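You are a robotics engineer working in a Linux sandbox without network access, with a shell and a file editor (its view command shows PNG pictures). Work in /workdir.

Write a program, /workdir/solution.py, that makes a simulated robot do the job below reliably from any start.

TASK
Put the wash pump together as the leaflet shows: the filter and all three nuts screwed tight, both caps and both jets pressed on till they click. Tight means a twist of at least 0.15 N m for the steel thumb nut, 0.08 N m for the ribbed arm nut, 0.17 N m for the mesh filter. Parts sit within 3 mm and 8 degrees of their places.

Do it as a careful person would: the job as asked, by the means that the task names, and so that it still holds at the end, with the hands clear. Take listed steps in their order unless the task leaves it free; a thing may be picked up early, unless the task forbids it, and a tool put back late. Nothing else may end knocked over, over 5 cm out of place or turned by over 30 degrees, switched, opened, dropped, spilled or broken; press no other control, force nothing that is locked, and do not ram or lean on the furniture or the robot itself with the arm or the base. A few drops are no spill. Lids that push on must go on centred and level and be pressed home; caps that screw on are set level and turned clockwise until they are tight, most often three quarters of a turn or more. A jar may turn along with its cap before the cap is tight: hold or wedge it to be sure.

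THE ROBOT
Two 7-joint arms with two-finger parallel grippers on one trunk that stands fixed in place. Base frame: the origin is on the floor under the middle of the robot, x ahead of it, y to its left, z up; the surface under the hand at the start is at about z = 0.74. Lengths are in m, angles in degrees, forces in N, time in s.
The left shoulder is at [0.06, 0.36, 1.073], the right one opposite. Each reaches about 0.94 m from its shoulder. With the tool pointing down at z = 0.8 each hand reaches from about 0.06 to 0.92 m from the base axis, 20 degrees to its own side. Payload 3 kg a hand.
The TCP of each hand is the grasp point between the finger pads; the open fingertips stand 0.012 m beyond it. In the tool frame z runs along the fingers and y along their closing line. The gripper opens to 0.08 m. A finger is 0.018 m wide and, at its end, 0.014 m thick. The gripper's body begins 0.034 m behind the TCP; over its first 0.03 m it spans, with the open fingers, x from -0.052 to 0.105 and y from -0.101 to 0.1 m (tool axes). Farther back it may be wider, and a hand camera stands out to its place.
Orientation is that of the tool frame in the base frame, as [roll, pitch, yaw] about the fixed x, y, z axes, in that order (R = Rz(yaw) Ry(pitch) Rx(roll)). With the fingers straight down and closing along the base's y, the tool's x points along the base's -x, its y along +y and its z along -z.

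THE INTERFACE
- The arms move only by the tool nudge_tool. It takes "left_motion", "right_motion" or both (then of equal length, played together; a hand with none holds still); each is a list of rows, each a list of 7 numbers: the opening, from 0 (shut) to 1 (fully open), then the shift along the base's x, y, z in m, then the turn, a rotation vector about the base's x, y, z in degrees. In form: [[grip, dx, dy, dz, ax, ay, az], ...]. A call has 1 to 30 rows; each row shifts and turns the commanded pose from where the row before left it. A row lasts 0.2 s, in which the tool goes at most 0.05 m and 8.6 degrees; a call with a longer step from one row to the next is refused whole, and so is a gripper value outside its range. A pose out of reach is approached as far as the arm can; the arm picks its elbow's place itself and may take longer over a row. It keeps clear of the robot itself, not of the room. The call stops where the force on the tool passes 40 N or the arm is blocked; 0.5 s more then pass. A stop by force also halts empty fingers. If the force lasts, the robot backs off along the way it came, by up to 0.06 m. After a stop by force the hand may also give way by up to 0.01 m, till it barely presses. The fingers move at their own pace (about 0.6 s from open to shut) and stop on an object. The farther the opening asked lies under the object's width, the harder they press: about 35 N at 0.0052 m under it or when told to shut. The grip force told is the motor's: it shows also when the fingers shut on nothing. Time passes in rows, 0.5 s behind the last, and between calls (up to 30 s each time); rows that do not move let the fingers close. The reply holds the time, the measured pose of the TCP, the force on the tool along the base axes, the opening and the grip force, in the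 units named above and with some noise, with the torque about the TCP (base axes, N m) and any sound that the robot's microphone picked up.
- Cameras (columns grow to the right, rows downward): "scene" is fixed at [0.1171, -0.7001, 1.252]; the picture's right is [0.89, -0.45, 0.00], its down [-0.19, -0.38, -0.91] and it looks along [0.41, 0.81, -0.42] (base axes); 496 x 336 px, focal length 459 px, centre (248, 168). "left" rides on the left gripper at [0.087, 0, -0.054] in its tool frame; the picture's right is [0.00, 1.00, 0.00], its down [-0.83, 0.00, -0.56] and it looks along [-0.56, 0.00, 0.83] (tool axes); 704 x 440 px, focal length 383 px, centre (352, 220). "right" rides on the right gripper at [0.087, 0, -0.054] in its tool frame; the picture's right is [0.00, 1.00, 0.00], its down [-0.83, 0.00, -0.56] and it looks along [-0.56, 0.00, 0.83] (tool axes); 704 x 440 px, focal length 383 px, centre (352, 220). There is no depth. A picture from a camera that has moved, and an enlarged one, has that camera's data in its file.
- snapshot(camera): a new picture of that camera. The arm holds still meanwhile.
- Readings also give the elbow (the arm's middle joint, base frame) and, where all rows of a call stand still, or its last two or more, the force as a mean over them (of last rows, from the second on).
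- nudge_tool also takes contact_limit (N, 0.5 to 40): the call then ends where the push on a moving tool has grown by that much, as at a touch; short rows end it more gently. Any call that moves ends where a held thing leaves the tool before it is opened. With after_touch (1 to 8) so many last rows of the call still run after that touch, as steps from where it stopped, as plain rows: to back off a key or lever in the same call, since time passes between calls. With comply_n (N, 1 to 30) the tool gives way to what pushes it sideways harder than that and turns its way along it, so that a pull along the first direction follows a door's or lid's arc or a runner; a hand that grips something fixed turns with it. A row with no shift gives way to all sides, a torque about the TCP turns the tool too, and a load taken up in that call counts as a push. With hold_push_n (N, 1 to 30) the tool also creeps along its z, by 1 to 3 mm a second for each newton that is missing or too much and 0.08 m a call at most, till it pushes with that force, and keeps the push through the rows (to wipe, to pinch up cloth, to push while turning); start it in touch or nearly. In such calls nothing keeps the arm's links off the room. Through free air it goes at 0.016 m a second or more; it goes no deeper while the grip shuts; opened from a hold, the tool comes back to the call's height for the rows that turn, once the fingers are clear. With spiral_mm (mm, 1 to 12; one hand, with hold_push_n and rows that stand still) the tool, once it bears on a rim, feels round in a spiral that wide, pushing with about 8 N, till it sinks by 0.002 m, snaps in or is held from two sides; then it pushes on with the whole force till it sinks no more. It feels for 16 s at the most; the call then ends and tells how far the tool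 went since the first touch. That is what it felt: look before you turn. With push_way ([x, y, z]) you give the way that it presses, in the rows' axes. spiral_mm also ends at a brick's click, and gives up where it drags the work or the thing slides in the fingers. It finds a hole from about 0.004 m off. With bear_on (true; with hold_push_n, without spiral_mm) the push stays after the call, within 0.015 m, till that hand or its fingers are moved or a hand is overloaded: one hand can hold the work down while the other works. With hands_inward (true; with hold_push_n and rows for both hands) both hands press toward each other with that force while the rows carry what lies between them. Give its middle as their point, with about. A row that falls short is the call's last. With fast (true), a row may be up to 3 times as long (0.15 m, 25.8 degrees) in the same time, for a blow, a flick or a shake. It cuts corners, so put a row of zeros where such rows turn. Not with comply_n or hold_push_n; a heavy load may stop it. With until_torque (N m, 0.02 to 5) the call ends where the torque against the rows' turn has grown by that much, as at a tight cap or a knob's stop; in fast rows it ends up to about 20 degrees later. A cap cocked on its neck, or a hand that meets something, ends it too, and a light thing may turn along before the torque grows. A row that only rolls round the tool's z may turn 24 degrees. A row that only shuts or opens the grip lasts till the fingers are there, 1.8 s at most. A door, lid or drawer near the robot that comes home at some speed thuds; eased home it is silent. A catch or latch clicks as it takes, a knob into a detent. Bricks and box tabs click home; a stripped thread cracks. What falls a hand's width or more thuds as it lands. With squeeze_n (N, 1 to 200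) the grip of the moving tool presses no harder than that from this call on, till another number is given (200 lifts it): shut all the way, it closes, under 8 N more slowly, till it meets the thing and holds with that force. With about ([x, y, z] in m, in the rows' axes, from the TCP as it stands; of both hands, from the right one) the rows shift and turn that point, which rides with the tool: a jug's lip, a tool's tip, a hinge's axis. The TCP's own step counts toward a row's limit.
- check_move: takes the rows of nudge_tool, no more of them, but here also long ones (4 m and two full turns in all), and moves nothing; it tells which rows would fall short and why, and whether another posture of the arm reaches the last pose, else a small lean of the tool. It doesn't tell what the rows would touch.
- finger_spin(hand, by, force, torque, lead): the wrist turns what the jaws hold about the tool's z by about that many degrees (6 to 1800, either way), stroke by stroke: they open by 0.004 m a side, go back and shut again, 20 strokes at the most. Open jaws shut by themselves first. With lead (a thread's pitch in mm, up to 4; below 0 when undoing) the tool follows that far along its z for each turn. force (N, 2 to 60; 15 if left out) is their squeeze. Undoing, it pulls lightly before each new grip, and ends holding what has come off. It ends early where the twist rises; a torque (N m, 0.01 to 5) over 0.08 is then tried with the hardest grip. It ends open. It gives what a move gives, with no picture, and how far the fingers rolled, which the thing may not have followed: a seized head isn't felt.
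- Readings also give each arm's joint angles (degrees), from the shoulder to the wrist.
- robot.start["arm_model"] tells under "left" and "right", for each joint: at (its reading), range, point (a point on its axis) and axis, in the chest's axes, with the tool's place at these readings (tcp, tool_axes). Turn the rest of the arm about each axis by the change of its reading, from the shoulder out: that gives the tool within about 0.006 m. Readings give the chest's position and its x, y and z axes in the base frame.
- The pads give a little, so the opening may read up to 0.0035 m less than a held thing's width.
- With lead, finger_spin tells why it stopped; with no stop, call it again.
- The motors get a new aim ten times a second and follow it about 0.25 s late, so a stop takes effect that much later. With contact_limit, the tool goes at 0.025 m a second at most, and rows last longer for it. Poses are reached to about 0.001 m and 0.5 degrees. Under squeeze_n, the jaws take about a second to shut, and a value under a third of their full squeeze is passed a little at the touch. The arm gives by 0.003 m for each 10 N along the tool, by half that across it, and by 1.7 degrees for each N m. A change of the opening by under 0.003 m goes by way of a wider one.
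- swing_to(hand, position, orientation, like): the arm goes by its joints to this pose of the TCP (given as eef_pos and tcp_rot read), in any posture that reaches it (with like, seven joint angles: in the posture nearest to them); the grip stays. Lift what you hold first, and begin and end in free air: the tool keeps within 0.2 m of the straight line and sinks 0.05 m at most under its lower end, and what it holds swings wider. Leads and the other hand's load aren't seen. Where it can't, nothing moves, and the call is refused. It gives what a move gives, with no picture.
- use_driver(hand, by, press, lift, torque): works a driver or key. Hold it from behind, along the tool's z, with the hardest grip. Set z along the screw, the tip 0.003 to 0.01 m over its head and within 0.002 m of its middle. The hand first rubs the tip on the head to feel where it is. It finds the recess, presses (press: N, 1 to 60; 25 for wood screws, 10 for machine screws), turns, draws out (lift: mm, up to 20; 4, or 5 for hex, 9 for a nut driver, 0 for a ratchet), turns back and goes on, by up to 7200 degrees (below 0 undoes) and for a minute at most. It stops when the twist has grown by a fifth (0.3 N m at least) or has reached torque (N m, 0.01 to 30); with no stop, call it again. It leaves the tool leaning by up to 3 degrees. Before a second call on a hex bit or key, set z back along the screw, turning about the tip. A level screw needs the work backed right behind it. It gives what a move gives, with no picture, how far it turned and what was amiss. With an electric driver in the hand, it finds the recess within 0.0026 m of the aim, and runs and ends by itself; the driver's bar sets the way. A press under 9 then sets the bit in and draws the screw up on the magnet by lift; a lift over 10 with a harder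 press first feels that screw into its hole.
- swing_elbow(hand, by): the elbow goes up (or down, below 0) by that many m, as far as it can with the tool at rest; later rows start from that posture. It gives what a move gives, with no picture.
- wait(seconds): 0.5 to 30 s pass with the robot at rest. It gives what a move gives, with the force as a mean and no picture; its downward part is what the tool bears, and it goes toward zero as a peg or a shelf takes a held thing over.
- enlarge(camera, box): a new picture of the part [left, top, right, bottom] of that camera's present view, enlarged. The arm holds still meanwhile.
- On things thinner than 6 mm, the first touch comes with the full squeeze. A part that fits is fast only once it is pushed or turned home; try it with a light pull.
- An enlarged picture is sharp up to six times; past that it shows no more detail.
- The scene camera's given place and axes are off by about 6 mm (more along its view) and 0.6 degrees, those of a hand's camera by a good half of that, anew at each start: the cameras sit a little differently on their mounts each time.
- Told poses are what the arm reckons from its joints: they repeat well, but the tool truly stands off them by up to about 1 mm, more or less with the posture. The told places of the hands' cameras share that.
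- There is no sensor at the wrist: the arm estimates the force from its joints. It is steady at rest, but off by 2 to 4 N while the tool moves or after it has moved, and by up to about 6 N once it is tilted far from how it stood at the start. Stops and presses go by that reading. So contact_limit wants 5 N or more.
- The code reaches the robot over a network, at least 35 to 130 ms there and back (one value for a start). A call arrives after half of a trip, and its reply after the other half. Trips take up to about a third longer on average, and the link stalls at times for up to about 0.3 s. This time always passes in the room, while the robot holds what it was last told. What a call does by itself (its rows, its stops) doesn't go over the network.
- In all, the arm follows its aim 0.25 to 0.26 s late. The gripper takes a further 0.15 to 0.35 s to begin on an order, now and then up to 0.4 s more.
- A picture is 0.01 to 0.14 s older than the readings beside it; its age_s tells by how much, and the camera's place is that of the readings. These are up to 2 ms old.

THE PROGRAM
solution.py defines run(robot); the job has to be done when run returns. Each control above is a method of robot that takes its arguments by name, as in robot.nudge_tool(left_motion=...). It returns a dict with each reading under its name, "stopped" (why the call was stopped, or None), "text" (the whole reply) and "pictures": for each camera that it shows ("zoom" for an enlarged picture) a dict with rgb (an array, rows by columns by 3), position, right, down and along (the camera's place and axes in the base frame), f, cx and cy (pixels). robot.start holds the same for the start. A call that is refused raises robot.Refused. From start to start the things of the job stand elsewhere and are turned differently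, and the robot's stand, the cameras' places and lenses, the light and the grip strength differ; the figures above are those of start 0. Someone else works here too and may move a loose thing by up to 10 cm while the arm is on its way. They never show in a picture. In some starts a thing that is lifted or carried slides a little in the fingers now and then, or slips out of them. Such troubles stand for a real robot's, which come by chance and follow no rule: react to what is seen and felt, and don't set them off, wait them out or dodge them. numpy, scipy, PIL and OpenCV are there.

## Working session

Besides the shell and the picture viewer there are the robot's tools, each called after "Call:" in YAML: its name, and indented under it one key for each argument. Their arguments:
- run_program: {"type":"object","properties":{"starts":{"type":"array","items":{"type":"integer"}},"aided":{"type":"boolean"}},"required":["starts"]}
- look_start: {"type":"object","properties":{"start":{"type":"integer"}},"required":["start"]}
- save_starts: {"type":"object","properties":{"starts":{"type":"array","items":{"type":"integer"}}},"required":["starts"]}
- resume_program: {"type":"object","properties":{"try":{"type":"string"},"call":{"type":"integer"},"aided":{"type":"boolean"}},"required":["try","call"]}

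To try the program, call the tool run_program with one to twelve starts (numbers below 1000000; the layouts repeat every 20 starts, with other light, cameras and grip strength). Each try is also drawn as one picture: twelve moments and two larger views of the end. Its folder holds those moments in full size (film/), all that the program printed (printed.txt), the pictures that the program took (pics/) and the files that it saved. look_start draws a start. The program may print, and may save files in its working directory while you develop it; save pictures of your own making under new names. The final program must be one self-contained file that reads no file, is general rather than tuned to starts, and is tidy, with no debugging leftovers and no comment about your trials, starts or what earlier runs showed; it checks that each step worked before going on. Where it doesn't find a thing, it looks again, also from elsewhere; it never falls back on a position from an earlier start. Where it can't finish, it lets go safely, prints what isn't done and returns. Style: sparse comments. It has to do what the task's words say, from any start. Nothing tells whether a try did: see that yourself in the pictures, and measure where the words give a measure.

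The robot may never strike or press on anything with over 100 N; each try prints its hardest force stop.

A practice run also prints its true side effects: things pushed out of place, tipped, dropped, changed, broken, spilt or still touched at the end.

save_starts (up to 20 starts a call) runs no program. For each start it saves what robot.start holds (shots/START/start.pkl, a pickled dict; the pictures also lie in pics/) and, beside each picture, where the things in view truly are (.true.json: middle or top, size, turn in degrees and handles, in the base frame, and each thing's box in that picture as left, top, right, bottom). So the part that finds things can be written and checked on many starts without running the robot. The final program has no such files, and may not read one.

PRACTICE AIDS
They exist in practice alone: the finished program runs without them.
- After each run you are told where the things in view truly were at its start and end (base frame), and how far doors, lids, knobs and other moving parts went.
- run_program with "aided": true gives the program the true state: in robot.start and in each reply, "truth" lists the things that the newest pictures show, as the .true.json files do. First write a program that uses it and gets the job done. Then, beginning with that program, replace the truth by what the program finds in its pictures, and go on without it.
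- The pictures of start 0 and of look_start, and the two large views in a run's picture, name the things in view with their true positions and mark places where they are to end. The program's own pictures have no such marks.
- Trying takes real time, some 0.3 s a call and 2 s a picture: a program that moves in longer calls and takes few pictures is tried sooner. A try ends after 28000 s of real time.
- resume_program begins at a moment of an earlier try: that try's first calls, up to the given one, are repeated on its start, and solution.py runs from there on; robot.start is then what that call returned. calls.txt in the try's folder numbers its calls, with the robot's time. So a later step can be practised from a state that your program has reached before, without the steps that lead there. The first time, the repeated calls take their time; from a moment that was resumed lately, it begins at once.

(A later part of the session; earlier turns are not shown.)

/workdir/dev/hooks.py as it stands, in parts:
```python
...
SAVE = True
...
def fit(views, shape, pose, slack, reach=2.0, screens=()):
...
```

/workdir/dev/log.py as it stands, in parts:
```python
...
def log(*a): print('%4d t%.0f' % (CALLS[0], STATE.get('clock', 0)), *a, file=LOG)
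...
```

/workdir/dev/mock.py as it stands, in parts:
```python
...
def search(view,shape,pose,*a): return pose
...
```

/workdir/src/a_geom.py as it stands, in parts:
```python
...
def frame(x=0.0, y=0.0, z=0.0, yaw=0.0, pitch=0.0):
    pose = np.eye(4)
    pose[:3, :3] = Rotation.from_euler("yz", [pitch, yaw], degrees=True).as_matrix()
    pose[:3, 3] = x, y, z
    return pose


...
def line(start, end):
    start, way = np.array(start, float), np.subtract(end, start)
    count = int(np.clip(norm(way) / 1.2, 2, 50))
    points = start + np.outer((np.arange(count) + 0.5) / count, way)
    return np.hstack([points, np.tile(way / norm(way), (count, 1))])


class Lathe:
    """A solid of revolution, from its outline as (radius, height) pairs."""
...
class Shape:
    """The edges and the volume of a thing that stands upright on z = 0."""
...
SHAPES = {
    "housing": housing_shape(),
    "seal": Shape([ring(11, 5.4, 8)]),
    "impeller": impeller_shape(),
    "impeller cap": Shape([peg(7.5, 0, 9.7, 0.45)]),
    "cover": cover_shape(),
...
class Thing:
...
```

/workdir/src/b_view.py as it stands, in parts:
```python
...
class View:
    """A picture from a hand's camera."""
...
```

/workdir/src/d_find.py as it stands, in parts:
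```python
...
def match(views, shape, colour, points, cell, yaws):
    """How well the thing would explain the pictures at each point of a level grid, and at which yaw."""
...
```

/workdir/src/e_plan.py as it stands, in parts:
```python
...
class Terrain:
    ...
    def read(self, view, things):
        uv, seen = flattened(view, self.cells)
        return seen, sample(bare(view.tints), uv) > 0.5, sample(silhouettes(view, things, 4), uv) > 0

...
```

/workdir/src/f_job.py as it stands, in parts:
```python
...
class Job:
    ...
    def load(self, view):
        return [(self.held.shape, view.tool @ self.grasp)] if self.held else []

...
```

```bash
cd /workdir && n=$(grep -n "pick jet" runs/024_start1/log.txt | head -1 | cut -d: -f1); tail -n +$n runs/024_start1/log.txt | grep -v "fit#.* jet (-0" | cut -c1-200 | sed -n 18,100p
```

```text
 518 t870     fit#378 v173 housing (549.76 -110.96 740.14 | 0.10 0.02 -103.7) 0.38  TRUE(550 -111 740 yaw -103 tilt 0)
 518 t870   ! insert Trouble('the housing is not where it was')
 518 t870 put_down jet
 519 t872     r nudge 2  (577.00 3.10 875.00 | -0.04 0.22 75.0) gap 14.8/37 [0.9, 0.2, -1.1] [0.02, 0.22, 0.02]  
 520 t874     r nudge 6  (448.30 0.20 873.50 | -0.38 -0.38 112.6) gap 14.8/37 [0.0, -0.3, 0.5] [0.25, 0.08, 0.18]  
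 521 t879     r nudge 3 {'contact_limit': 15} (448.50 0.00 767.30 | -0.39 -0.38 112.5) gap 14.8/37 [1.4, -1.7, -0.1] [0.28, 0.14, 0.19]  
 521 t879 check_grasp
 522 t879     fit#379 v174 jet (0.24 0.08 -14.64 | 0.01 -0.43 -83.9) 0.73 (448.43 0.10 752.66 | 0.01 -0.20 28.6) TRUE(449 0 753 yaw -176 tilt 0)
 522 t879     fit#380 v174 jet (0.24 0.20 -16.35 | 0.01 -0.31 -83.9) 0.29 (448.33 0.04 750.95 | -0.10 -0.25 28.6) TRUE(449 0 753 yaw -176 tilt 0)
 522 t879     fit#381 v174 jet (0.24 0.24 -19.77 | 0.01 -0.29 -83.9) 0.30 (448.32 -0.00 747.53 | -0.12 -0.26 28.6) TRUE(449 0 753 yaw -176 tilt 0)
 522 t879     fit#382 v174 jet (0.24 0.08 -14.64 | 0.01 -0.45 -83.9) 0.73 (448.43 0.10 752.66 | 0.02 -0.20 28.6) TRUE(449 0 753 yaw -176 tilt 0)
 522 t879   grasp (0.24 0.09 -15.05 | -0.00 -0.20 -83.9) seen (0.24 0.09 -14.93 | 0.01 -0.32 -83.9)
 523 t881     r nudge 8 {'contact_limit': 6} (448.50 0.20 754.60 | -0.22 0.02 112.5) gap 14.8/37 [-0.4, -1.4, 3.9] [0.08, 0.21, 0.25]  
 524 t882     r nudge 1  (448.60 0.20 752.40 | -0.22 0.02 112.5) gap 21.8/0 [0.1, -1.7, -0.3] [0.26, 0.11, 0.27]  
 524 t882 survey
 525 t884     r nudge 4  (448.50 -0.10 884.40 | -0.13 0.05 112.5) gap 21.8/0 [0.4, -0.7, -0.3] [0.1, 0.14, 0.0]  
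 526 t888     r nudge 15  (711.10 -199.90 1068.00 | -0.11 21.56 0.3) gap 80.0/0 [0.4, 0.3, 0.0] [-0.02, 0.1, 0.11]  
 528 t889     r nudge 5  (541.20 -200.50 1067.80 | -0.04 21.56 0.1) gap 80.0/0 [-0.2, -1.3, 0.0] [0.31, -0.04, 0.02]  
 530 t891     r nudge 5  (371.50 -199.80 1068.00 | 0.06 21.46 0.1) gap 80.0/0 [0.4, -0.2, 1.2] [0.32, -0.01, 0.02]  
 532 t893     r nudge 8  (379.60 -499.80 1060.70 | 0.10 -0.00 -0.4) gap 80.0/0 [-0.5, -0.6, -1.0] [0.1, 0.14, 0.06]  
 533 t896     l nudge 11  (711.50 201.20 1067.90 | 0.13 21.46 0.2) gap 80.0/0 [0.3, -1.3, -0.9] [-0.01, 0.0, -0.04]  
 535 t898     l nudge 5  (541.50 199.40 1067.60 | -0.43 21.28 -0.2) gap 80.0/0 [1.8, -1.2, -1.0] [0.1, 0.1, -0.12]  
 537 t900     l nudge 5  (371.10 200.50 1068.50 | 0.06 21.56 0.1) gap 80.0/0 [1.4, 0.5, 0.2] [-0.16, 0.11, 0.03]  
 538 t900     fit#383 v176 housing (550.25 -111.69 740.16 | 0.01 0.23 -103.4) 0.64  TRUE(550 -111 740 yaw -103 tilt 0)
 538 t900     fit#384 v175 housing (766.93 -168.10 739.52 | 0.04 -0.37 172.4) 0.20  TRUE(550 -111 740 yaw -103 tilt 0)
 538 t900     fit#385 v179 housing (551.92 -110.89 739.67 | 0.39 -0.28 -103.0) 0.61  TRUE(550 -111 740 yaw -103 tilt 0)
 538 t900     fit#386 v178 housing (771.08 127.21 735.74 | -0.14 -0.16 176.6) 0.18  TRUE(550 -111 740 yaw -103 tilt 0)
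 538 t900 find_parts 
 538 t900   found jet (575.00 -287.26 740.00 | -0.00 0.00 0.0)
 538 t900   found jet (450.00 -0.19 740.00 | -0.00 0.00 0.0)
 539 t908     l nudge 8  (379.80 499.10 1060.10 | 0.20 -0.00 -0.2) gap 80.0/0 [2.1, -1.6, -1.3] [0.07, 0.11, -0.1]  
 539 t908 pick jet jet
 540 t910     r nudge 8  (575.40 -287.50 1028.60 | 0.16 -0.12 53.4) gap 27.7/0 [-0.1, -1.2, -0.8] [0.1, 0.11, 0.03]  
 541 t917     r nudge 4 {'contact_limit': 15} (575.50 -287.60 856.40 | 0.16 -0.12 53.3) gap 27.7/0 [0.8, -0.2, 0.5] [0.07, 0.17, 0.28]  
 542 t917     fit#387 v181 jet (575.41 -286.08 739.55 | 0.01 -0.01 -0.0) 0.85  TRUE(576 -286 740 yaw 123 tilt 0)
 543 t919     r nudge 3  (574.90 -285.70 784.90 | -0.44 0.08 52.9) gap 27.7/0 [0.3, -0.5, 0.7] [0.05, 0.1, 0.13]  
 544 t919     fit#388 v182 jet (575.42 -286.23 740.04 | 0.00 -0.00 -0.0) 0.87  TRUE(576 -286 740 yaw 123 tilt 0)
 545 t921     r nudge 1 {'contact_limit': 10} (575.20 -285.10 754.60 | 0.06 0.08 52.9) gap 27.7/0 [0.1, -1.5, 0.1] [0.24, 0.09, 0.23]  
 546 t921     fit#389 v183 jet (575.41 -285.72 740.22 | 0.00 -0.00 -0.0) 0.82  TRUE(576 -286 740 yaw 123 tilt 0)
 547 t922     r nudge 1 {'squeeze_n': 35} (575.30 -285.40 754.60 | -0.00 -0.00 52.9) gap 14.8/37 [1.1, -1.4, 0.6] [0.25, 0.21, 0.2]  
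 548 t922   grasp (-0.19 0.03 -14.38 | 0.00 -0.00 -52.9) seen (-0.19 0.03 -14.35 | -0.00 -0.13 -52.9)
 548 t922 insert jet
 549 t924     r nudge 4  (575.40 -286.00 887.30 | 0.06 0.08 52.9) gap 14.8/38 [-0.2, -0.9, -0.2] [0.18, 0.11, 0.21]  
 550 t926     r nudge 8  (577.10 2.90 890.20 | -0.07 0.12 75.0) gap 14.8/37 [-0.9, 0.7, -1.2] [0.02, -0.01, 0.11]  
 551 t926     fit#391 v185 housing (549.54 -111.18 740.22 | 0.06 -0.16 -103.7) 0.43  TRUE(550 -111 740 yaw -103 tilt 0)
 552 t927     r nudge 2  (577.20 1.90 867.00 | -0.07 0.12 75.0) gap 14.8/37 [-0.1, -0.2, -0.3] [0.03, 0.14, 0.22]  
 553 t927     fit#392 v186 housing (549.76 -111.27 740.42 | 0.07 0.01 -103.7) 0.40  TRUE(550 -111 740 yaw -103 tilt 0)
 554 t927     fit#393 v187 spray arm (558.07 -77.29 820.41 | -0.00 0.00 78.5) 0.12  TRUE(558 -77 820 yaw -96 tilt 0)
 554 t927 check_grasp
 555 t927   grasp (-0.19 0.03 -14.38 | 0.00 -0.00 -52.9) seen (-0.19 0.03 -14.35 | -0.00 -0.13 -52.9)
 556 t929     r nudge 2  (578.00 2.00 854.40 | -0.24 -0.14 75.2) gap 14.8/37 [0.2, -1.0, 0.6] [0.09, 0.14, 0.17]  
 557 t930     r nudge 5 {'contact_limit': 6} (578.10 2.30 847.20 | -0.15 -0.17 75.3) gap 14.8/37 [1.6, 0.3, 3.0] [0.07, 0.22, 0.32]  
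 557 t930   depth 12.4
 557 t930 press
 558 t932     r nudge 3  (577.80 2.60 845.60 | -0.15 -0.17 75.3) gap 14.8/37 [1.1, -0.7, 2.0] [0.2, 0.18, 0.3]  
 559 t933     r nudge 3  (577.90 2.60 845.40 | -0.12 -0.07 75.2) gap 14.8/37 [0.0, -1.0, 3.9] [0.18, 0.23, 0.35]  
 560 t934     r nudge 3  (578.10 2.60 845.30 | -0.12 -0.07 75.2) gap 14.8/37 [-0.7, -1.9, 6.6] [0.15, 0.22, 0.28]  
 561 t935     r nudge 3  (578.10 2.60 845.20 | -0.15 -0.17 75.2) gap 14.8/37 [0.2, -3.1, 8.7] [0.19, 0.19, 0.3]  
 562 t936     r nudge 3  (578.10 2.60 845.20 | -0.12 -0.07 75.2) gap 14.8/37 [-0.3, -3.6, 10.9] [0.17, 0.22, 0.26]  
 563 t937     r nudge 3  (578.20 2.60 845.10 | -0.12 -0.07 75.2) gap 14.8/37 [-0.8, -3.6, 12.8] [0.09, 0.27, 0.28]  
 564 t939     r nudge 3  (578.60 2.30 844.80 | -0.03 -0.10 75.2) gap 14.8/37 [-1.5, -2.9, 15.2] [-0.01, 0.28, 0.24]  
 565 t940     r nudge 3  (578.70 2.30 844.70 | 0.00 0.00 75.2) gap 14.8/37 [-2.1, -3.6, 18.1] [0.02, 0.36, 0.23]  
 566 t941     r nudge 3  (578.90 2.30 844.60 | 0.00 0.00 75.1) gap 14.8/37 [-2.4, -4.5, 21.8] [0.02, 0.47, 0.2]  
 567 t942     r nudge 3  (579.10 2.30 844.50 | 0.03 0.10 75.1) gap 14.8/38 [-3.5, -5.0, 23.7] [0.02, 0.41, 0.17]  
 568 t943     r nudge 3  (579.30 2.40 844.80 | 0.03 0.10 75.1) gap 14.8/37 [-4.4, -5.9, 25.9] [0.1, 0.48, 0.12]  
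 569 t944     r nudge 3  (579.60 2.50 844.70 | 0.03 0.10 75.1) gap 14.8/37 [-4.8, -7.0, 27.5] [0.05, 0.41, 0.13]  
 570 t945     r nudge 1  (579.30 2.50 845.10 | 0.07 -0.12 75.2) gap 14.8/37 [0.3, -1.8, 14.6] [0.13, 0.25, 0.22]  
 570 t945   clicked False
 571 t948     r nudge 1  (578.80 2.70 845.80 | 0.10 -0.03 75.2) gap 21.8/0 [0.7, -0.7, 0.5] [0.23, 0.16, 0.13]  
 571 t948 inspect jet
 572 t949     r nudge 3  (577.10 2.10 886.30 | 0.07 -0.12 75.2) gap 21.8/0 [0.6, -1.2, -0.9] [0.21, 0.18, -0.08]  
 572 t949   ! inspect Trouble('the arm does not reach')
 572 t949 survey
 573 t950     r nudge 2  (577.70 2.90 912.20 | 0.07 -0.12 75.2) gap 21.8/0 [0.6, -0.2, 0.4] [0.08, 0.17, 0.01]  
 574 t952     r nudge 8  (713.90 -162.50 1068.20 | -9.38 19.31 25.1) gap 80.0/0 [0.2, -0.5, -0.5] [-0.03, 0.05, -0.08]  
 576 t954     r nudge 5  (544.00 -162.70 1067.10 | -8.84 19.66 25.0) gap 80.0/0 [0.8, 0.4, -1.1] [0.1, 0.01, -0.11]  
 578 t956     r nudge 5  (374.40 -161.90 1068.30 | -9.00 19.38 24.9) gap 80.0/0 [0.0, -1.2, 0.8] [0.25, 0.04, -0.01]  
 580 t958     r nudge 9  (379.10 -500.80 1060.30 | 0.10 0.00 0.1) gap 80.0/0 [0.1, -1.0, -0.7] [0.24, 0.25, 0.01]  
 581 t961     l nudge 11  (713.50 162.40 1068.00 | 9.19 19.60 -24.6) gap 80.0/0 [1.1, -1.7, -0.1] [0.04, 0.06, -0.08]  
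 583 t963     l nudge 5  (544.50 161.90 1068.20 | 8.86 19.24 -25.0) gap 80.0/0 [2.0, -0.5, 0.5] [0.07, 0.19, 0.01]  
 585 t965     l nudge 5  (373.70 162.10 1067.40 | 9.12 19.53 -25.3) gap 80.0/0 [1.0, -1.4, -1.2] [0.14, 0.13, -0.12]  
 586 t965     fit#398 v190 housing (550.99 -111.27 739.61 | 0.13 0.01 -103.5) 0.62  TRUE(550 -111 740 yaw -103 tilt 0)
 586 t965     fit#399 v189 housing (755.90 -175.09 736.80 | -0.17 -1.04 164.6) 0.18  TRUE(550 -111 740 yaw -103 tilt 0)
```

```bash
cd /workdir && for s in 0 4; do echo == $s; grep -n "  ! " runs/024_start$s/log.txt | cut -c1-150; done; for s in 1 3; do echo == $s; grep -n "  ! " runs/024_start$s/log.txt | cut -c1-150; done
```

```text
== 0
160:  67 t96   ! pick Trouble('something has moved')
358: 211 t283   ! pick Trouble('something has moved')
454: 275 t362   ! pick Trouble('the arm nut is not where it was')
501: 310 t429   ! inspect Trouble('the arm does not reach')
== 4
161:  67 t92   ! pick Trouble('something has moved')
231: 114 t166   ! insert Trouble('it left the fingers')
392: 235 t317   ! pick Trouble('something has moved')
451: 274 t366   ! pick Trouble('something has moved')
536: 332 t463   ! inspect Trouble('the arm does not reach')
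== 1
108:  41 t56   ! calibrate Trouble('the views of the housing do not agree')
109:  41 t56   ! survey Trouble('the views of the housing do not agree')
168:  67 t95   ! calibrate Trouble('the views of the housing do not agree')
169:  67 t95   ! survey Trouble('the views of the housing do not agree')
889: 518 t870   ! insert Trouble('the housing is not where it was')
964: 572 t949   ! inspect Trouble('the arm does not reach')
990: 591 t984   ! inspect Trouble('the jet is not on the pump')
1052: 637 t1041   ! inspect Trouble('the arm does not reach')
1076: 654 t1069   ! inspect Trouble('the jet is not on the pump')
1099: 673 t1100   ! pick Trouble('the hand met something')
1123: 693 t1132   ! pick Trouble('the hand met something')
== 3
134:  48 t80   ! pick Trouble('the seal is not where it was')
247: 113 t181   ! pick Trouble('something has moved')
324: 158 t242   ! pick Trouble('something has moved')
481: 263 t473   ! pick Trouble('something has moved')
628: 361 t680   ! pick Trouble('something has moved')
792: 465 t833   ! pick Trouble('something has moved')
891: 529 t929   ! pick Trouble('something has moved')
984: 591 t1091   ! pick Trouble('something has moved')
1104: 676 t1196   ! inspect Trouble('the arm does not reach')
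1128: 694 t1230   ! inspect Trouble('the jet is not on the pump')
```

```bash
cd /workdir && sed -n 478,503p runs/024_start0/log.txt | cut -c1-200; echo; sed -n 205,236p runs/024_start4/log.txt | cut -c1-230; echo; sed -n 84,108p runs/024_start1/log.txt | cut -c1-200
```

```text
 297 t393     fit#173 v91 arm nut (1.05 0.09 -16.05 | 0.01 0.65 -120.1) 0.53 (473.44 -167.34 738.95 | -0.22 -0.12 0.0) TRUE(474 -169 740 yaw 90 tilt 0)
 297 t393   grasp (1.05 0.09 -16.14 | -0.00 0.40 -120.1) seen (1.05 0.09 -16.05 | 0.01 0.65 -120.1)
 297 t393 insert arm nut
 298 t394     r nudge 4  (474.40 -167.90 884.10 | 0.30 0.29 120.1) gap 29.5/13 [0.5, 1.1, -1.2] [-0.02, 0.07, -0.06]  
 299 t397     r nudge 9  (502.60 88.50 887.20 | 0.20 0.20 -179.7) gap 29.5/13 [0.2, 0.9, -1.5] [-0.09, 0.07, -0.06]  
 300 t397     fit#174 v92 housing (502.56 52.30 740.39 | -0.11 -0.26 -89.2) 0.74  TRUE(502 53 740 yaw -89 tilt 0)
 301 t398     r nudge 2  (503.10 86.70 877.90 | -0.20 0.40 -179.7) gap 29.5/13 [1.0, 1.2, -1.5] [-0.04, 0.1, -0.01]  
 302 t398     fit#175 v93 housing (502.28 52.08 740.49 | -0.10 -0.16 -89.1) 0.73  TRUE(502 53 740 yaw -89 tilt 0)
 302 t398 check_grasp
 303 t398     fit#176 v94 arm nut (1.04 -0.05 -15.99 | 0.04 0.55 -120.1) 0.54 (501.95 86.68 861.92 | -0.24 -0.15 60.2) TRUE(504 87 863 yaw 150 tilt 0)
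 303 t398     fit#177 v94 arm nut (1.04 0.05 -16.24 | 0.02 0.94 -120.1) 0.51 (501.94 86.59 861.67 | -0.22 -0.54 60.2) TRUE(504 87 863 yaw 150 tilt 0)
 303 t398     fit#178 v94 arm nut (1.05 0.91 -19.46 | 0.02 0.74 -120.1) 0.23 (501.92 85.72 858.45 | -0.21 -0.34 60.2) TRUE(504 87 863 yaw 150 tilt 0)
 303 t398     fit#179 v94 arm nut (1.04 -0.06 -15.98 | 0.03 0.55 -120.1) 0.54 (501.95 86.70 861.93 | -0.23 -0.15 60.2) TRUE(504 87 863 yaw 150 tilt 0)
 303 t398   grasp (1.05 0.09 -16.14 | -0.00 0.40 -120.1) seen (1.05 0.09 -16.05 | 0.01 0.65 -120.1)
 304 t400     r nudge 2  (503.40 86.70 865.70 | -0.20 0.40 -179.7) gap 29.5/13 [0.8, 0.5, -1.1] [-0.05, 0.07, 0.08]  
 305 t402     r nudge 4 {'contact_limit': 6} (502.80 87.20 860.90 | -0.20 0.50 -179.7) gap 29.6/13 [-1.3, 1.6, 0.2] [-0.04, 0.1, 0.02] stopped in row 4 (right hand): the force on the tool changed by a
 306 t419     r nudge 3 {'hold_push_n': 8, 'spiral_mm': 2} (501.60 88.50 857.90 | -0.30 -0.00 -179.4) gap 29.6/13 [2.2, -4.0, 7.0] [-0.27, 0.12, -0.06]  ['the right tool went since the first touch: [-
 307 t420     r nudge 1 {'contact_limit': 6} (501.60 88.50 857.90 | -0.30 -0.00 -179.4) gap 29.6/13 [2.3, -3.7, 6.8] [-0.29, 0.08, -0.05]  
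 307 t420   depth 71.3
 308 t425     r nudge 25  (501.80 88.40 856.80 | -0.10 -0.70 -0.1) gap 29.6/13 [4.8, -2.4, 5.1] [-0.12, 0.06, -0.04]  
 309 t428     r nudge 1  (501.90 88.00 856.60 | -0.10 -0.70 -0.1) gap 36.7/0 [1.8, 0.5, -2.2] [-0.01, 0.19, 0.01]  
 309 t428 inspect arm nut
 310 t429     r nudge 2  (498.70 89.90 898.40 | -0.10 -0.70 -0.1) gap 35.6/0 [-0.2, 1.2, -1.2] [-0.06, 0.02, -0.18]  
 310 t429   ! inspect Trouble('the arm does not reach')
 310 t429 survey
 311 t432     r nudge 9  (713.90 -162.60 1068.20 | -9.06 19.66 25.0) gap 80.0/0 [-0.3, 0.5, -1.9] [-0.03, 0.01, 0.02]  

  97 t137     l nudge 12 {'contact_limit': 6} (513.20 22.00 824.60 | -0.10 -0.01 -172.2) gap 17.4/30 [0.3, 2.0, 3.0] [-0.13, -0.04, -0.08]  
  97 t137   depth 29.8
  98 t138     l nudge 1  (513.10 21.90 823.70 | -0.10 -0.01 -172.2) gap 24.6/0 [0.3, 2.6, -0.3] [-0.16, 0.05, -0.12]  
  98 t138 inspect cover
  99 t139     l nudge 3  (513.20 22.40 896.50 | -0.10 -0.01 -172.1) gap 24.6/0 [0.0, 0.4, -0.4] [0.04, -0.08, -0.12]  
 100 t140     l nudge 2  (513.20 22.70 897.50 | -0.10 -0.01 -172.2) gap 24.6/0 [-0.1, 1.5, -0.2] [0.05, -0.01, -0.12]  
 101 t140     fit#112 v42 housing (478.73 17.02 741.11 | -0.10 -0.01 -171.3) 0.67  TRUE(477 17 740 yaw -171 tilt 0)
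 102 t140     fit#113 v43 cover (513.43 21.97 770.89 | 0.01 -0.04 8.7) 0.76  TRUE(513 22 770 yaw 9 tilt 0)
 102 t140     fit#114 v43 cover (513.43 21.98 770.90 | 0.01 -0.03 8.7) 0.76  TRUE(513 22 770 yaw 9 tilt 0)
 102 t140   over -0.22
 102 t140 ok   cover l over -0.2 call 102 t140 real 192
 103 t146     l nudge 23  (378.20 499.30 1059.90 | 0.10 -0.00 -0.0) gap 24.6/0 [0.5, 0.2, -0.9] [0.02, -0.06, -0.06]  
 103 t146 pick filter filter
 104 t149     r nudge 11  (315.50 -183.40 1043.70 | 0.15 0.28 79.3) gap 64.0/0 [-0.5, 0.0, -0.2] [-0.1, -0.08, 0.07]  
 105 t156     r nudge 4 {'contact_limit': 15} (316.10 -184.00 873.00 | 0.25 0.26 79.2) gap 64.0/0 [-0.6, 0.9, 0.4] [-0.08, -0.23, 0.18]  
 106 t156     fit#115 v44 filter (316.32 -183.50 739.80 | 0.01 0.02 0.0) 0.80  TRUE(317 -183 740 yaw -117 tilt 0)
 107 t158     r nudge 3  (316.00 -183.50 818.00 | -0.30 0.05 79.7) gap 64.0/0 [0.3, 1.0, -0.9] [-0.16, 0.02, 0.1]  
 108 t158     fit#116 v45 filter (316.54 -183.05 740.00 | -0.00 0.00 0.0) 0.62  TRUE(317 -183 740 yaw -117 tilt 0)
 109 t160     r nudge 1 {'contact_limit': 10} (317.10 -183.50 785.00 | -0.07 -0.39 79.6) gap 64.0/0 [-0.4, 0.1, 0.3] [-0.09, -0.16, 0.01]  
 110 t160     fit#117 v46 filter (316.60 -183.00 740.25 | 0.02 -0.01 -0.0) 0.65  TRUE(317 -183 740 yaw -117 tilt 0)
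 111 t161     r nudge 1 {'squeeze_n': 16} (316.20 -183.30 785.10 | -0.21 -0.06 79.8) gap 51.4/15 [-1.5, 0.4, 0.2] [-0.08, -0.29, 0.03]  
 112 t161     fit#118 v47 filter (0.52 0.31 -44.61 | 0.16 -0.24 -79.8) 0.63 (316.03 -182.90 740.49 | 0.05 0.05 -0.0) TRUE(316 -183 740 yaw -117 tilt 0)
 112 t161   grasp (0.52 0.31 -44.84 | 0.10 -0.20 -79.8) seen (0.52 0.31 -44.61 | 0.16 -0.24 -79.8)
 112 t161 insert filter
 113 t165     r nudge 3  (316.60 -182.50 846.10 | -0.13 -0.18 79.7) gap 31.5/0 [0.2, 0.5, 0.7] [-0.13, -0.15, 0.05] stopped in row 3 (right hand): the held thing left the tool; the commanded pose is now the 
 114 t166     r nudge 1  (316.70 -182.70 846.10 | -0.13 -0.18 79.7) gap 58.6/0 [-0.4, 0.7, 0.2] [-0.17, -0.17, 0.04]  
 114 t166   ! insert Trouble('it left the fingers')
 114 t166 survey
 115 t167     r nudge 2  (316.80 -182.50 889.90 | -0.04 -0.20 79.7) gap 58.6/0 [0.3, -0.8, -1.0] [0.02, -0.13, -0.01]  
 116 t170     r nudge 15  (714.20 -218.70 1067.70 | 9.31 19.65 -25.1) gap 80.0/0 [0.2, 0.4, 0.5] [0.01, -0.1, 0.0]  
 118 t172     r nudge 5  (544.70 -217.40 1067.50 | 8.99 19.18 -25.1) gap 80.0/0 [-0.2, -1.5, 0.6] [0.14, -0.12, 0.04]  
 120 t174     r nudge 5  (373.40 -217.40 1068.40 | 9.01 19.58 -24.7) gap 80.0/0 [-0.8, -0.5, -1.3] [0.09, -0.03, -0.07]  

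  41 t56     fit#57 v13 housing (556.01 -106.66 737.77 | -0.34 0.06 -78.2) 0.74  TRUE(556 -106 740 yaw -78 tilt 0)
  41 t56     fit#58 v13 housing (556.01 -106.66 737.76 | -0.35 0.06 -78.2) 0.74  TRUE(556 -106 740 yaw -78 tilt 0)
  41 t56     fit#59 v14 housing (555.03 -106.36 737.90 | -0.28 0.00 -78.1) 0.65  TRUE(556 -106 740 yaw -78 tilt 0)
  41 t56     fit#60 v14 housing (555.03 -106.36 737.91 | -0.29 0.01 -78.1) 0.65  TRUE(556 -106 740 yaw -78 tilt 0)
  41 t56     fit#61 v15 housing (554.69 -107.17 739.47 | -0.56 -0.10 -78.4) 0.62  TRUE(556 -106 740 yaw -78 tilt 0)
  41 t56     fit#62 v15 housing (554.69 -107.20 739.49 | -0.57 -0.10 -78.4) 0.62  TRUE(556 -106 740 yaw -78 tilt 0)
  41 t56     fit#63 v16 housing (555.07 -105.83 737.83 | 0.01 0.10 -78.1) 0.65  TRUE(556 -106 740 yaw -78 tilt 0)
  41 t56     fit#64 v16 housing (555.08 -105.82 737.82 | 0.01 0.11 -78.1) 0.66  TRUE(556 -106 740 yaw -78 tilt 0)
  41 t56     fit#65 v17 housing (554.29 -106.29 737.39 | 0.06 0.46 -78.2) 0.75  TRUE(556 -106 740 yaw -78 tilt 0)
  41 t56     fit#66 v17 housing (554.26 -106.29 737.37 | 0.07 0.51 -78.2) 0.75  TRUE(556 -106 740 yaw -78 tilt 0)
  41 t56     fit#67 v18 housing (554.30 -106.38 737.57 | -0.02 0.39 -78.1) 0.70  TRUE(556 -106 740 yaw -78 tilt 0)
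  41 t56     fit#68 v18 housing (554.29 -106.38 737.57 | -0.02 0.41 -78.1) 0.70  TRUE(556 -106 740 yaw -78 tilt 0)
  41 t56     fit#69 v13 housing (555.42 -106.62 739.05 | -0.29 0.04 -78.0) 0.74  TRUE(556 -106 740 yaw -78 tilt 0)
  41 t56     fit#70 v13 housing (555.41 -106.62 739.05 | -0.30 0.04 -78.0) 0.74  TRUE(556 -106 740 yaw -78 tilt 0)
  41 t56     fit#71 v14 housing (555.15 -106.54 739.23 | -0.15 0.04 -77.9) 0.65  TRUE(556 -106 740 yaw -78 tilt 0)
  41 t56     fit#72 v14 housing (555.15 -106.54 739.23 | -0.16 0.05 -77.9) 0.65  TRUE(556 -106 740 yaw -78 tilt 0)
  41 t56     fit#73 v15 housing (554.49 -107.86 740.79 | -0.53 -0.05 -78.2) 0.63  TRUE(556 -106 740 yaw -78 tilt 0)
  41 t56     fit#74 v15 housing (554.48 -107.90 740.83 | -0.54 -0.05 -78.2) 0.63  TRUE(556 -106 740 yaw -78 tilt 0)
  41 t56     fit#75 v16 housing (555.31 -106.49 738.99 | -0.00 0.12 -77.9) 0.66  TRUE(556 -106 740 yaw -78 tilt 0)
  41 t56     fit#76 v16 housing (555.32 -106.48 738.98 | 0.00 0.13 -77.9) 0.66  TRUE(556 -106 740 yaw -78 tilt 0)
  41 t56     fit#77 v17 housing (554.67 -106.49 738.82 | 0.00 0.55 -78.0) 0.74  TRUE(556 -106 740 yaw -78 tilt 0)
  41 t56     fit#78 v17 housing (554.66 -106.49 738.80 | 0.01 0.59 -78.0) 0.74  TRUE(556 -106 740 yaw -78 tilt 0)
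  41 t56     fit#79 v18 housing (554.90 -106.37 738.86 | -0.07 0.41 -77.9) 0.70  TRUE(556 -106 740 yaw -78 tilt 0)
  41 t56     fit#80 v18 housing (554.89 -106.38 738.86 | -0.08 0.42 -77.9) 0.70  TRUE(556 -106 740 yaw -78 tilt 0)
  41 t56   ! calibrate Trouble('the views of the housing do not agree')
```

```bash
cd /workdir && sed -n 466,478p runs/024_start0/log.txt | cut -c1-200; cat mont.py; ls runs/024_start0/fits | grep armnut; python3 - <<'E'
import cv2,glob,numpy as np
fs=sorted(glob.glob('/workdir/runs/024_start0/fits/17[0-3]_armnut.jpg'))
ims=[cv2.imread(f) for f in fs]
cv2.imwrite('/tmp/a.png',np.vstack([np.hstack(ims[:2]),np.hstack(ims[2:4])]))
E
```

```text
 289 t379     fit#168 v86 housing (502.42 53.12 739.83 | 0.26 -0.24 -89.2) 0.78  TRUE(502 53 740 yaw -89 tilt 0)
 289 t379     fit#169 v85 housing (820.75 -76.55 739.26 | -0.45 0.65 -176.6) 0.18  TRUE(502 53 740 yaw -89 tilt 0)
 289 t379 find_parts 
 289 t379   found arm nut (473.75 -169.07 740.00 | -0.00 0.00 0.0)
 289 t379 pick arm nut arm nut
 290 t388     r nudge 16  (472.70 -168.60 858.50 | -0.36 0.03 119.7) gap 41.0/0 [0.5, 2.2, -1.4] [-0.17, 0.05, 0.03]  
 291 t388     fit#170 v88 arm nut (473.64 -168.55 738.50 | -0.03 -0.01 0.0) 0.86  TRUE(474 -169 740 yaw 90 tilt 0)
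 292 t389     r nudge 3  (473.80 -168.80 786.50 | 0.30 0.29 120.1) gap 41.0/0 [1.3, 0.2, -0.1] [-0.03, 0.07, 0.01]  
 293 t389     fit#171 v89 arm nut (473.67 -168.17 738.68 | -0.00 -0.00 0.0) 0.54  TRUE(474 -169 740 yaw 90 tilt 0)
 294 t391     r nudge 1 {'contact_limit': 10} (474.20 -168.20 754.90 | 0.35 0.20 120.1) gap 41.0/0 [0.8, 0.2, 0.7] [0.06, 0.17, -0.01]  
 295 t391     fit#172 v90 arm nut (473.44 -167.34 738.87 | -0.01 -0.00 0.0) 0.53  TRUE(474 -169 740 yaw 90 tilt 0)
 296 t393     r nudge 1 {'squeeze_n': 15} (474.10 -168.30 755.00 | 0.35 0.20 120.1) gap 29.5/14 [0.8, 0.1, 0.5] [0.04, 0.13, -0.03]  
 297 t393     fit#173 v91 arm nut (1.05 0.09 -16.05 | 0.01 0.65 -120.1) 0.53 (473.44 -167.34 738.95 | -0.22 -0.12 0.0) TRUE(474 -169 740 yaw 90 tilt 0)
import sys,glob,cv2,numpy as np
# usage: mont.py out cols scale files...
out,cols,sc=sys.argv[1],int(sys.argv[2]),float(sys.argv[3]); fs=sys.argv[4:]
ims=[]
for f in fs:
    im=cv2.imread(f); 
    if '_scene' not in f and '/pics/' in f: im=np.ascontiguousarray(im[::-1,::-1])
    im=cv2.resize(im,None,fx=sc,fy=sc,interpolation=cv2.INTER_AREA)
    cv2.putText(im,f.split('/')[-1][:-4],(3,14),0,0.45,(0,255,255),1); ims.append(im)
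h=max(i.shape[0] for i in ims); w=max(i.shape[1] for i in ims)
W=np.zeros((h*((len(ims)+cols-1)//cols),w*cols,3),np.uint8)
for k,i in enumerate(ims): W[h*(k//cols):h*(k//cols)+i.shape[0],w*(k%cols):w*(k%cols)+i.shape[1]]=i
cv2.imwrite(out,W)
164_armnut.jpg
165_armnut.jpg
170_armnut.jpg
171_armnut.jpg
172_armnut.jpg
173_armnut.jpg
176_armnut.jpg
177_armnut.jpg
178_armnut.jpg
179_armnut.jpg
185_armnut.jpg
186_armnut.jpg
187_armnut.jpg
188_armnut.jpg
189_armnut.jpg
191_armnut.jpg
192_armnut.jpg
193_armnut.jpg
194_armnut.jpg
195_armnut.jpg
```

View /tmp/a.png

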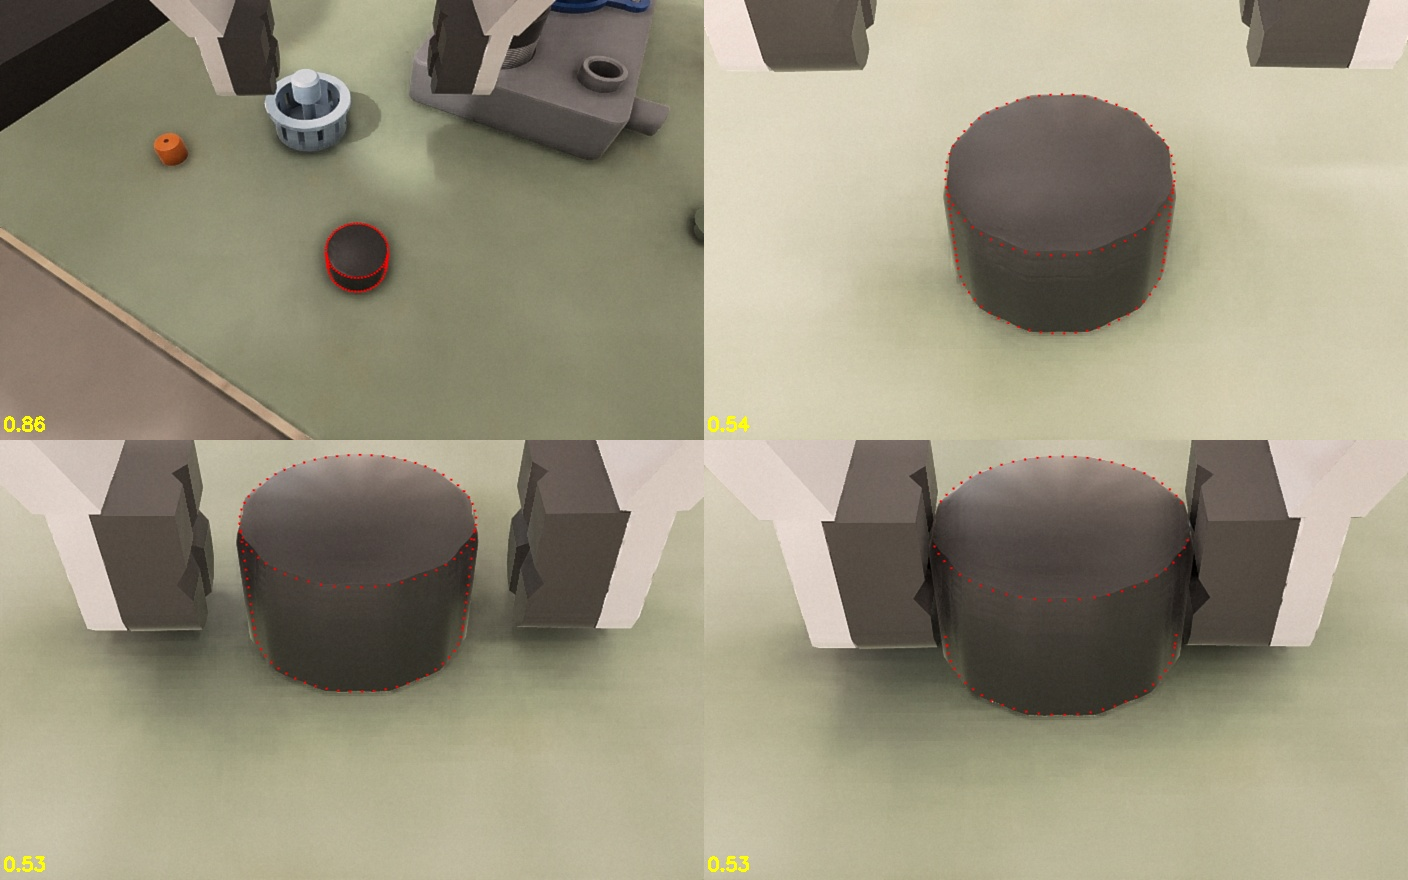

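```bash
cd /workdir && cat > dev/vw.py <<'E'
"""load saved views:  exec(open('dev/vw.py').read())"""
import glob,pickle,os,sys,re
SRC=''.join(open(f).read() for f in sorted(glob.glob('/workdir/src/*.py'))); exec(SRC); exec(open('/workdir/dev/hooks.py').read()); SAVE=False
class FakeHand:
    calibrated=True
def load_view(run,n):
    d=pickle.load(open('/workdir/runs/%s/views/%d.pkl'%(run,n),'rb'))
    h=FakeHand(); h.pose,h.gap,h.mount,h.name=d['tool'],d['gap'],d['mount'],d['hand']
    v=View(h,dict(rgb=cv2.imdecode(d['png'],1),f=d['f'],cx=d['cx'],cy=d['cy'])); v.d=d
    v.pump=[Thing(*t) for t in d['pump']]; v.loose=[Thing(*t) for t in d['loose']]
    return v
def picks(run):
    """(name, [(view id, pose)...]) for each pick"""
    out=[];cur=None
    for l in open('/workdir/runs/%s/log.txt'%run):
        m=re.match(r'\s*\d+ t\d+ pick (.*)',l)
        if m: cur=[]; out.append(cur); continue
        if ' insert' in l or ' ! ' in l or 'put_down' in l: cur=None
        m=re.search(r'fit#\d+ v(\d+) ([a-z ]+) \((\S+) (\S+) (\S+) \| \S+ \S+ (\S+)\) (\S+) (\(?)',l)
        if m and cur is not None and not m[8]: cur.append((m[2],int(m[1]),frame(float(m[3]),float(m[4]),float(m[5]),float(m[6])),float(m[7])))
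    return [c for c in out if len(c)==3]
E
export OPENBLAS_NUM_THREADS=1; python3 - <<'E'
exec(open('/workdir/dev/vw.py').read())
from collections import defaultdict
R=defaultdict(list)
for run in ['024_start0','024_start1','024_start3','024_start4']:
    for p in picks(run):
        name=p[0][0]; vs=[load_view(run,n) for _,n,_,_ in p]
        sh=SHAPES[name]
        zs=[fit([v],sh,q[2],(3,3,3,.05,.05,3*bool(sh.period)),1.5,[t for t in v.pump]) for v,q in zip(vs,p)]
        j=fit(vs,sh,p[2][2],(3,3,3,.05,.05,3*bool(sh.period)),1.5,vs[0].pump)
        R[name].append('%s: %s | joint %.1f'%(run[-1],' '.join('%.1f(%.2f)'%(z[0][2,3]-740,z[1]) for z in zs),j[0][2,3]-740))
for k,v in R.items():
    print(k); [print('   ',x) for x in v]
E
```

```text
seal
    0: -2.0(0.81) -1.0(0.94) -0.8(0.93) | joint -0.9
    1: -0.7(0.78) -0.5(0.89) -0.3(0.93) | joint -0.3
    3: -1.5(0.79) -0.2(0.89) 0.3(0.92) | joint 0.3
    4: -0.1(0.74) 0.9(0.91) 0.8(0.94) | joint 0.8
cover
    0: -1.2(0.77) -1.0(0.81) -0.7(0.88) | joint -0.8
    1: -0.7(0.77) -0.7(0.77) -0.4(0.83) | joint -0.4
    3: -1.0(0.78) 0.2(0.77) 0.1(0.77) | joint 0.2
    4: 0.5(0.70) 0.8(0.76) 0.7(0.83) | joint 0.6
filter
    0: -0.1(0.79) 0.1(0.64) 0.4(0.70) | joint 0.4
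    1: -0.6(0.78) -0.6(0.60) -0.4(0.61) | joint -0.2
    3: 0.4(0.81) 0.6(0.65) 0.7(0.71) | joint 0.9
    4: -0.2(0.80) 0.0(0.62) 0.3(0.66) | joint 0.5
    4: -0.2(0.80) -0.1(0.62) 0.1(0.67) | joint 0.3
thrust ring
    0: -1.3(0.81) -1.2(0.87) -1.2(0.87) | joint -0.8
    1: -0.8(0.83) 0.3(0.84) 0.3(0.86) | joint 0.4
    3: -0.4(0.75) 0.6(0.85) 0.4(0.89) | joint 0.5
    4: 0.4(0.75) 0.2(0.87) 0.6(0.90) | joint 0.1
spray arm
    0: -0.7(0.94) -0.7(0.87) -1.0(0.90) | joint -0.8
    1: 0.3(0.93) 0.2(0.86) 0.0(0.87) | joint -0.0
    3: 0.3(0.94) 0.7(0.89) 0.5(0.89) | joint 0.7
    4: 1.5(0.92) 1.2(0.84) 0.9(0.83) | joint 1.1
arm nut
    0: -2.7(0.87) -1.2(0.53) -1.1(0.53) | joint -0.6
    1: -3.7(0.93) -1.4(0.60) -1.4(0.68) | joint -0.8
    3: -2.7(0.83) -1.3(0.63) -1.2(0.65) | joint -1.1
    4: -1.8(0.84) -0.4(0.57) 0.2(0.57) | joint 0.3
impeller
    1: -0.3(0.87) -0.6(0.77) -0.5(0.81) | joint 0.3
    3: 0.6(0.89) 0.4(0.88) 0.2(0.88) | joint 0.5
impeller cap
    1: -3.6(0.96) -0.6(0.87) -0.4(0.82) | joint -0.2
    3: -6.2(0.94) -0.1(0.82) -0.3(0.79) | joint -0.2
thumb nut
    1: -1.4(0.91) -0.3(0.82) -0.1(0.75) | joint -0.2
    1: -0.8(0.95) 0.2(0.75) -0.7(0.74) | joint -0.3
    3: -0.3(0.92) 1.0(0.79) 0.6(0.77) | joint 1.1
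    3: -1.0(0.86) 0.1(0.80) -0.1(0.72) | joint -0.3
valve
    1: -1.4(0.83) -1.1(0.81) -0.9(0.87) | joint -0.8
    3: -0.0(0.82) 0.1(0.90) 0.1(0.87) | joint -0.2
valve cap
    1: -0.9(0.85) -0.0(0.78) -0.3(0.77) | joint -0.1
    3: -0.7(0.86) -0.3(0.75) -0.5(0.73) | joint -1.3
strainer
    1: -0.9(0.83) -0.2(0.76) -0.3(0.74) | joint -0.4
    3: -0.2(0.83) 0.7(0.79) 0.5(0.75) | joint 0.8
jet
    1: -0.7(0.88) 0.3(0.84) 0.0(0.83) | joint 0.6
    1: -1.4(0.87) 0.3(0.85) 0.3(0.82) | joint 0.8
    1: 0.4(0.85) -0.1(0.81) -0.3(0.83) | joint -0.2
    3: -0.0(0.88) 0.6(0.85) 0.2(0.86) | joint 0.3
    3: 1.2(0.85) 0.3(0.85) 0.3(0.84) | joint 0.4
```

```bash
cd /workdir && export OPENBLAS_NUM_THREADS=1; python3 - <<'E'
exec(open('/workdir/dev/vw.py').read())
P=[(run,p) for run in ['024_start0','024_start1','024_start3','024_start4'] for p in picks(run) if p[0][0]=='arm nut']
V=[[load_view(run,n) for _,n,_,_ in p] for run,p in P]
def poly(N,R,H):
    e=[]
    for k in range(N):
        a,b=np.radians([360*k/N,360*(k+1)/N])
        for z in (0,H): e.append(line((R*np.cos(a),R*np.sin(a),z),(R*np.cos(b),R*np.sin(b),z)))
    s=Shape([Lathe([(0,0),(R*np.cos(np.pi/N)-.1,0),(R*np.cos(np.pi/N)-.1,H),(0,H)])],period=360/N); s.edges=np.vstack(e); s.edges_from=lambda eye:s.edges
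    return s
for N in (10,12,14,16):
  for R in (15,15.2):
    for H in (15.5,16):
        sh=poly(N,R,H); out=[]
        for (run,p),vs in zip(P,V):
            best=max((fit([vs[2]],sh,p[2][2]@frame(yaw=y),(3,3,3,.05,.05,5),1.5) for y in np.arange(0,360/N,6)),key=lambda m:m[1])
            out.append('%.1f(%.2f)'%(best[0][2,3]-740,best[1]))
        print(N,R,H,*out)
ims=[np.ascontiguousarray(vs[k].rgb[::-1,::-1,::-1]) for vs in V for k in (1,)]
ims=[np.uint8(255*(i/255.)**.6) for i in ims]
cv2.imwrite('/tmp/a.png',np.vstack([np.hstack(ims[:2]),np.hstack(ims[2:4])]))
E
```

```text
10 15 15.5 -0.8(0.62) -1.1(0.59) -0.8(0.62) -0.2(0.61)
10 15 16 -1.6(0.63) -2.2(0.68) -1.6(0.68) -1.0(0.64)
10 15.2 15.5 -1.6(0.61) -1.7(0.59) -1.3(0.63) -0.6(0.59)
10 15.2 16 -2.2(0.66) -2.6(0.61) -2.4(0.64) -1.5(0.64)
12 15 15.5 -2.1(0.69) -1.7(0.69) -1.4(0.65) -1.5(0.69)
12 15 16 -2.4(0.84) -3.0(0.86) -2.5(0.86) -1.9(0.84)
12 15.2 15.5 -2.8(0.69) -2.3(0.72) -2.9(0.69) -1.9(0.59)
12 15.2 16 -3.0(0.78) -3.6(0.73) -3.0(0.78) -2.7(0.80)
14 15 15.5 -1.5(0.59) -2.0(0.66) -1.5(0.64) -1.5(0.62)
14 15 16 -2.6(0.67) -3.0(0.64) -2.7(0.71) -2.1(0.75)
14 15.2 15.5 -2.1(0.61) -2.5(0.64) -2.2(0.61) -2.5(0.60)
14 15.2 16 -3.2(0.60) -3.7(0.65) -3.4(0.68) -2.9(0.68)
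16 15 15.5 -1.7(0.57) -2.2(0.65) -1.7(0.65) -1.1(0.62)
16 15 16 -2.7(0.65) -3.2(0.65) -2.8(0.75) -2.1(0.71)
16 15.2 15.5 -2.1(0.55) -2.8(0.65) -2.2(0.60) -1.7(0.57)
16 15.2 16 -3.3(0.60) -3.8(0.64) -3.4(0.69) -3.0(0.68)
```

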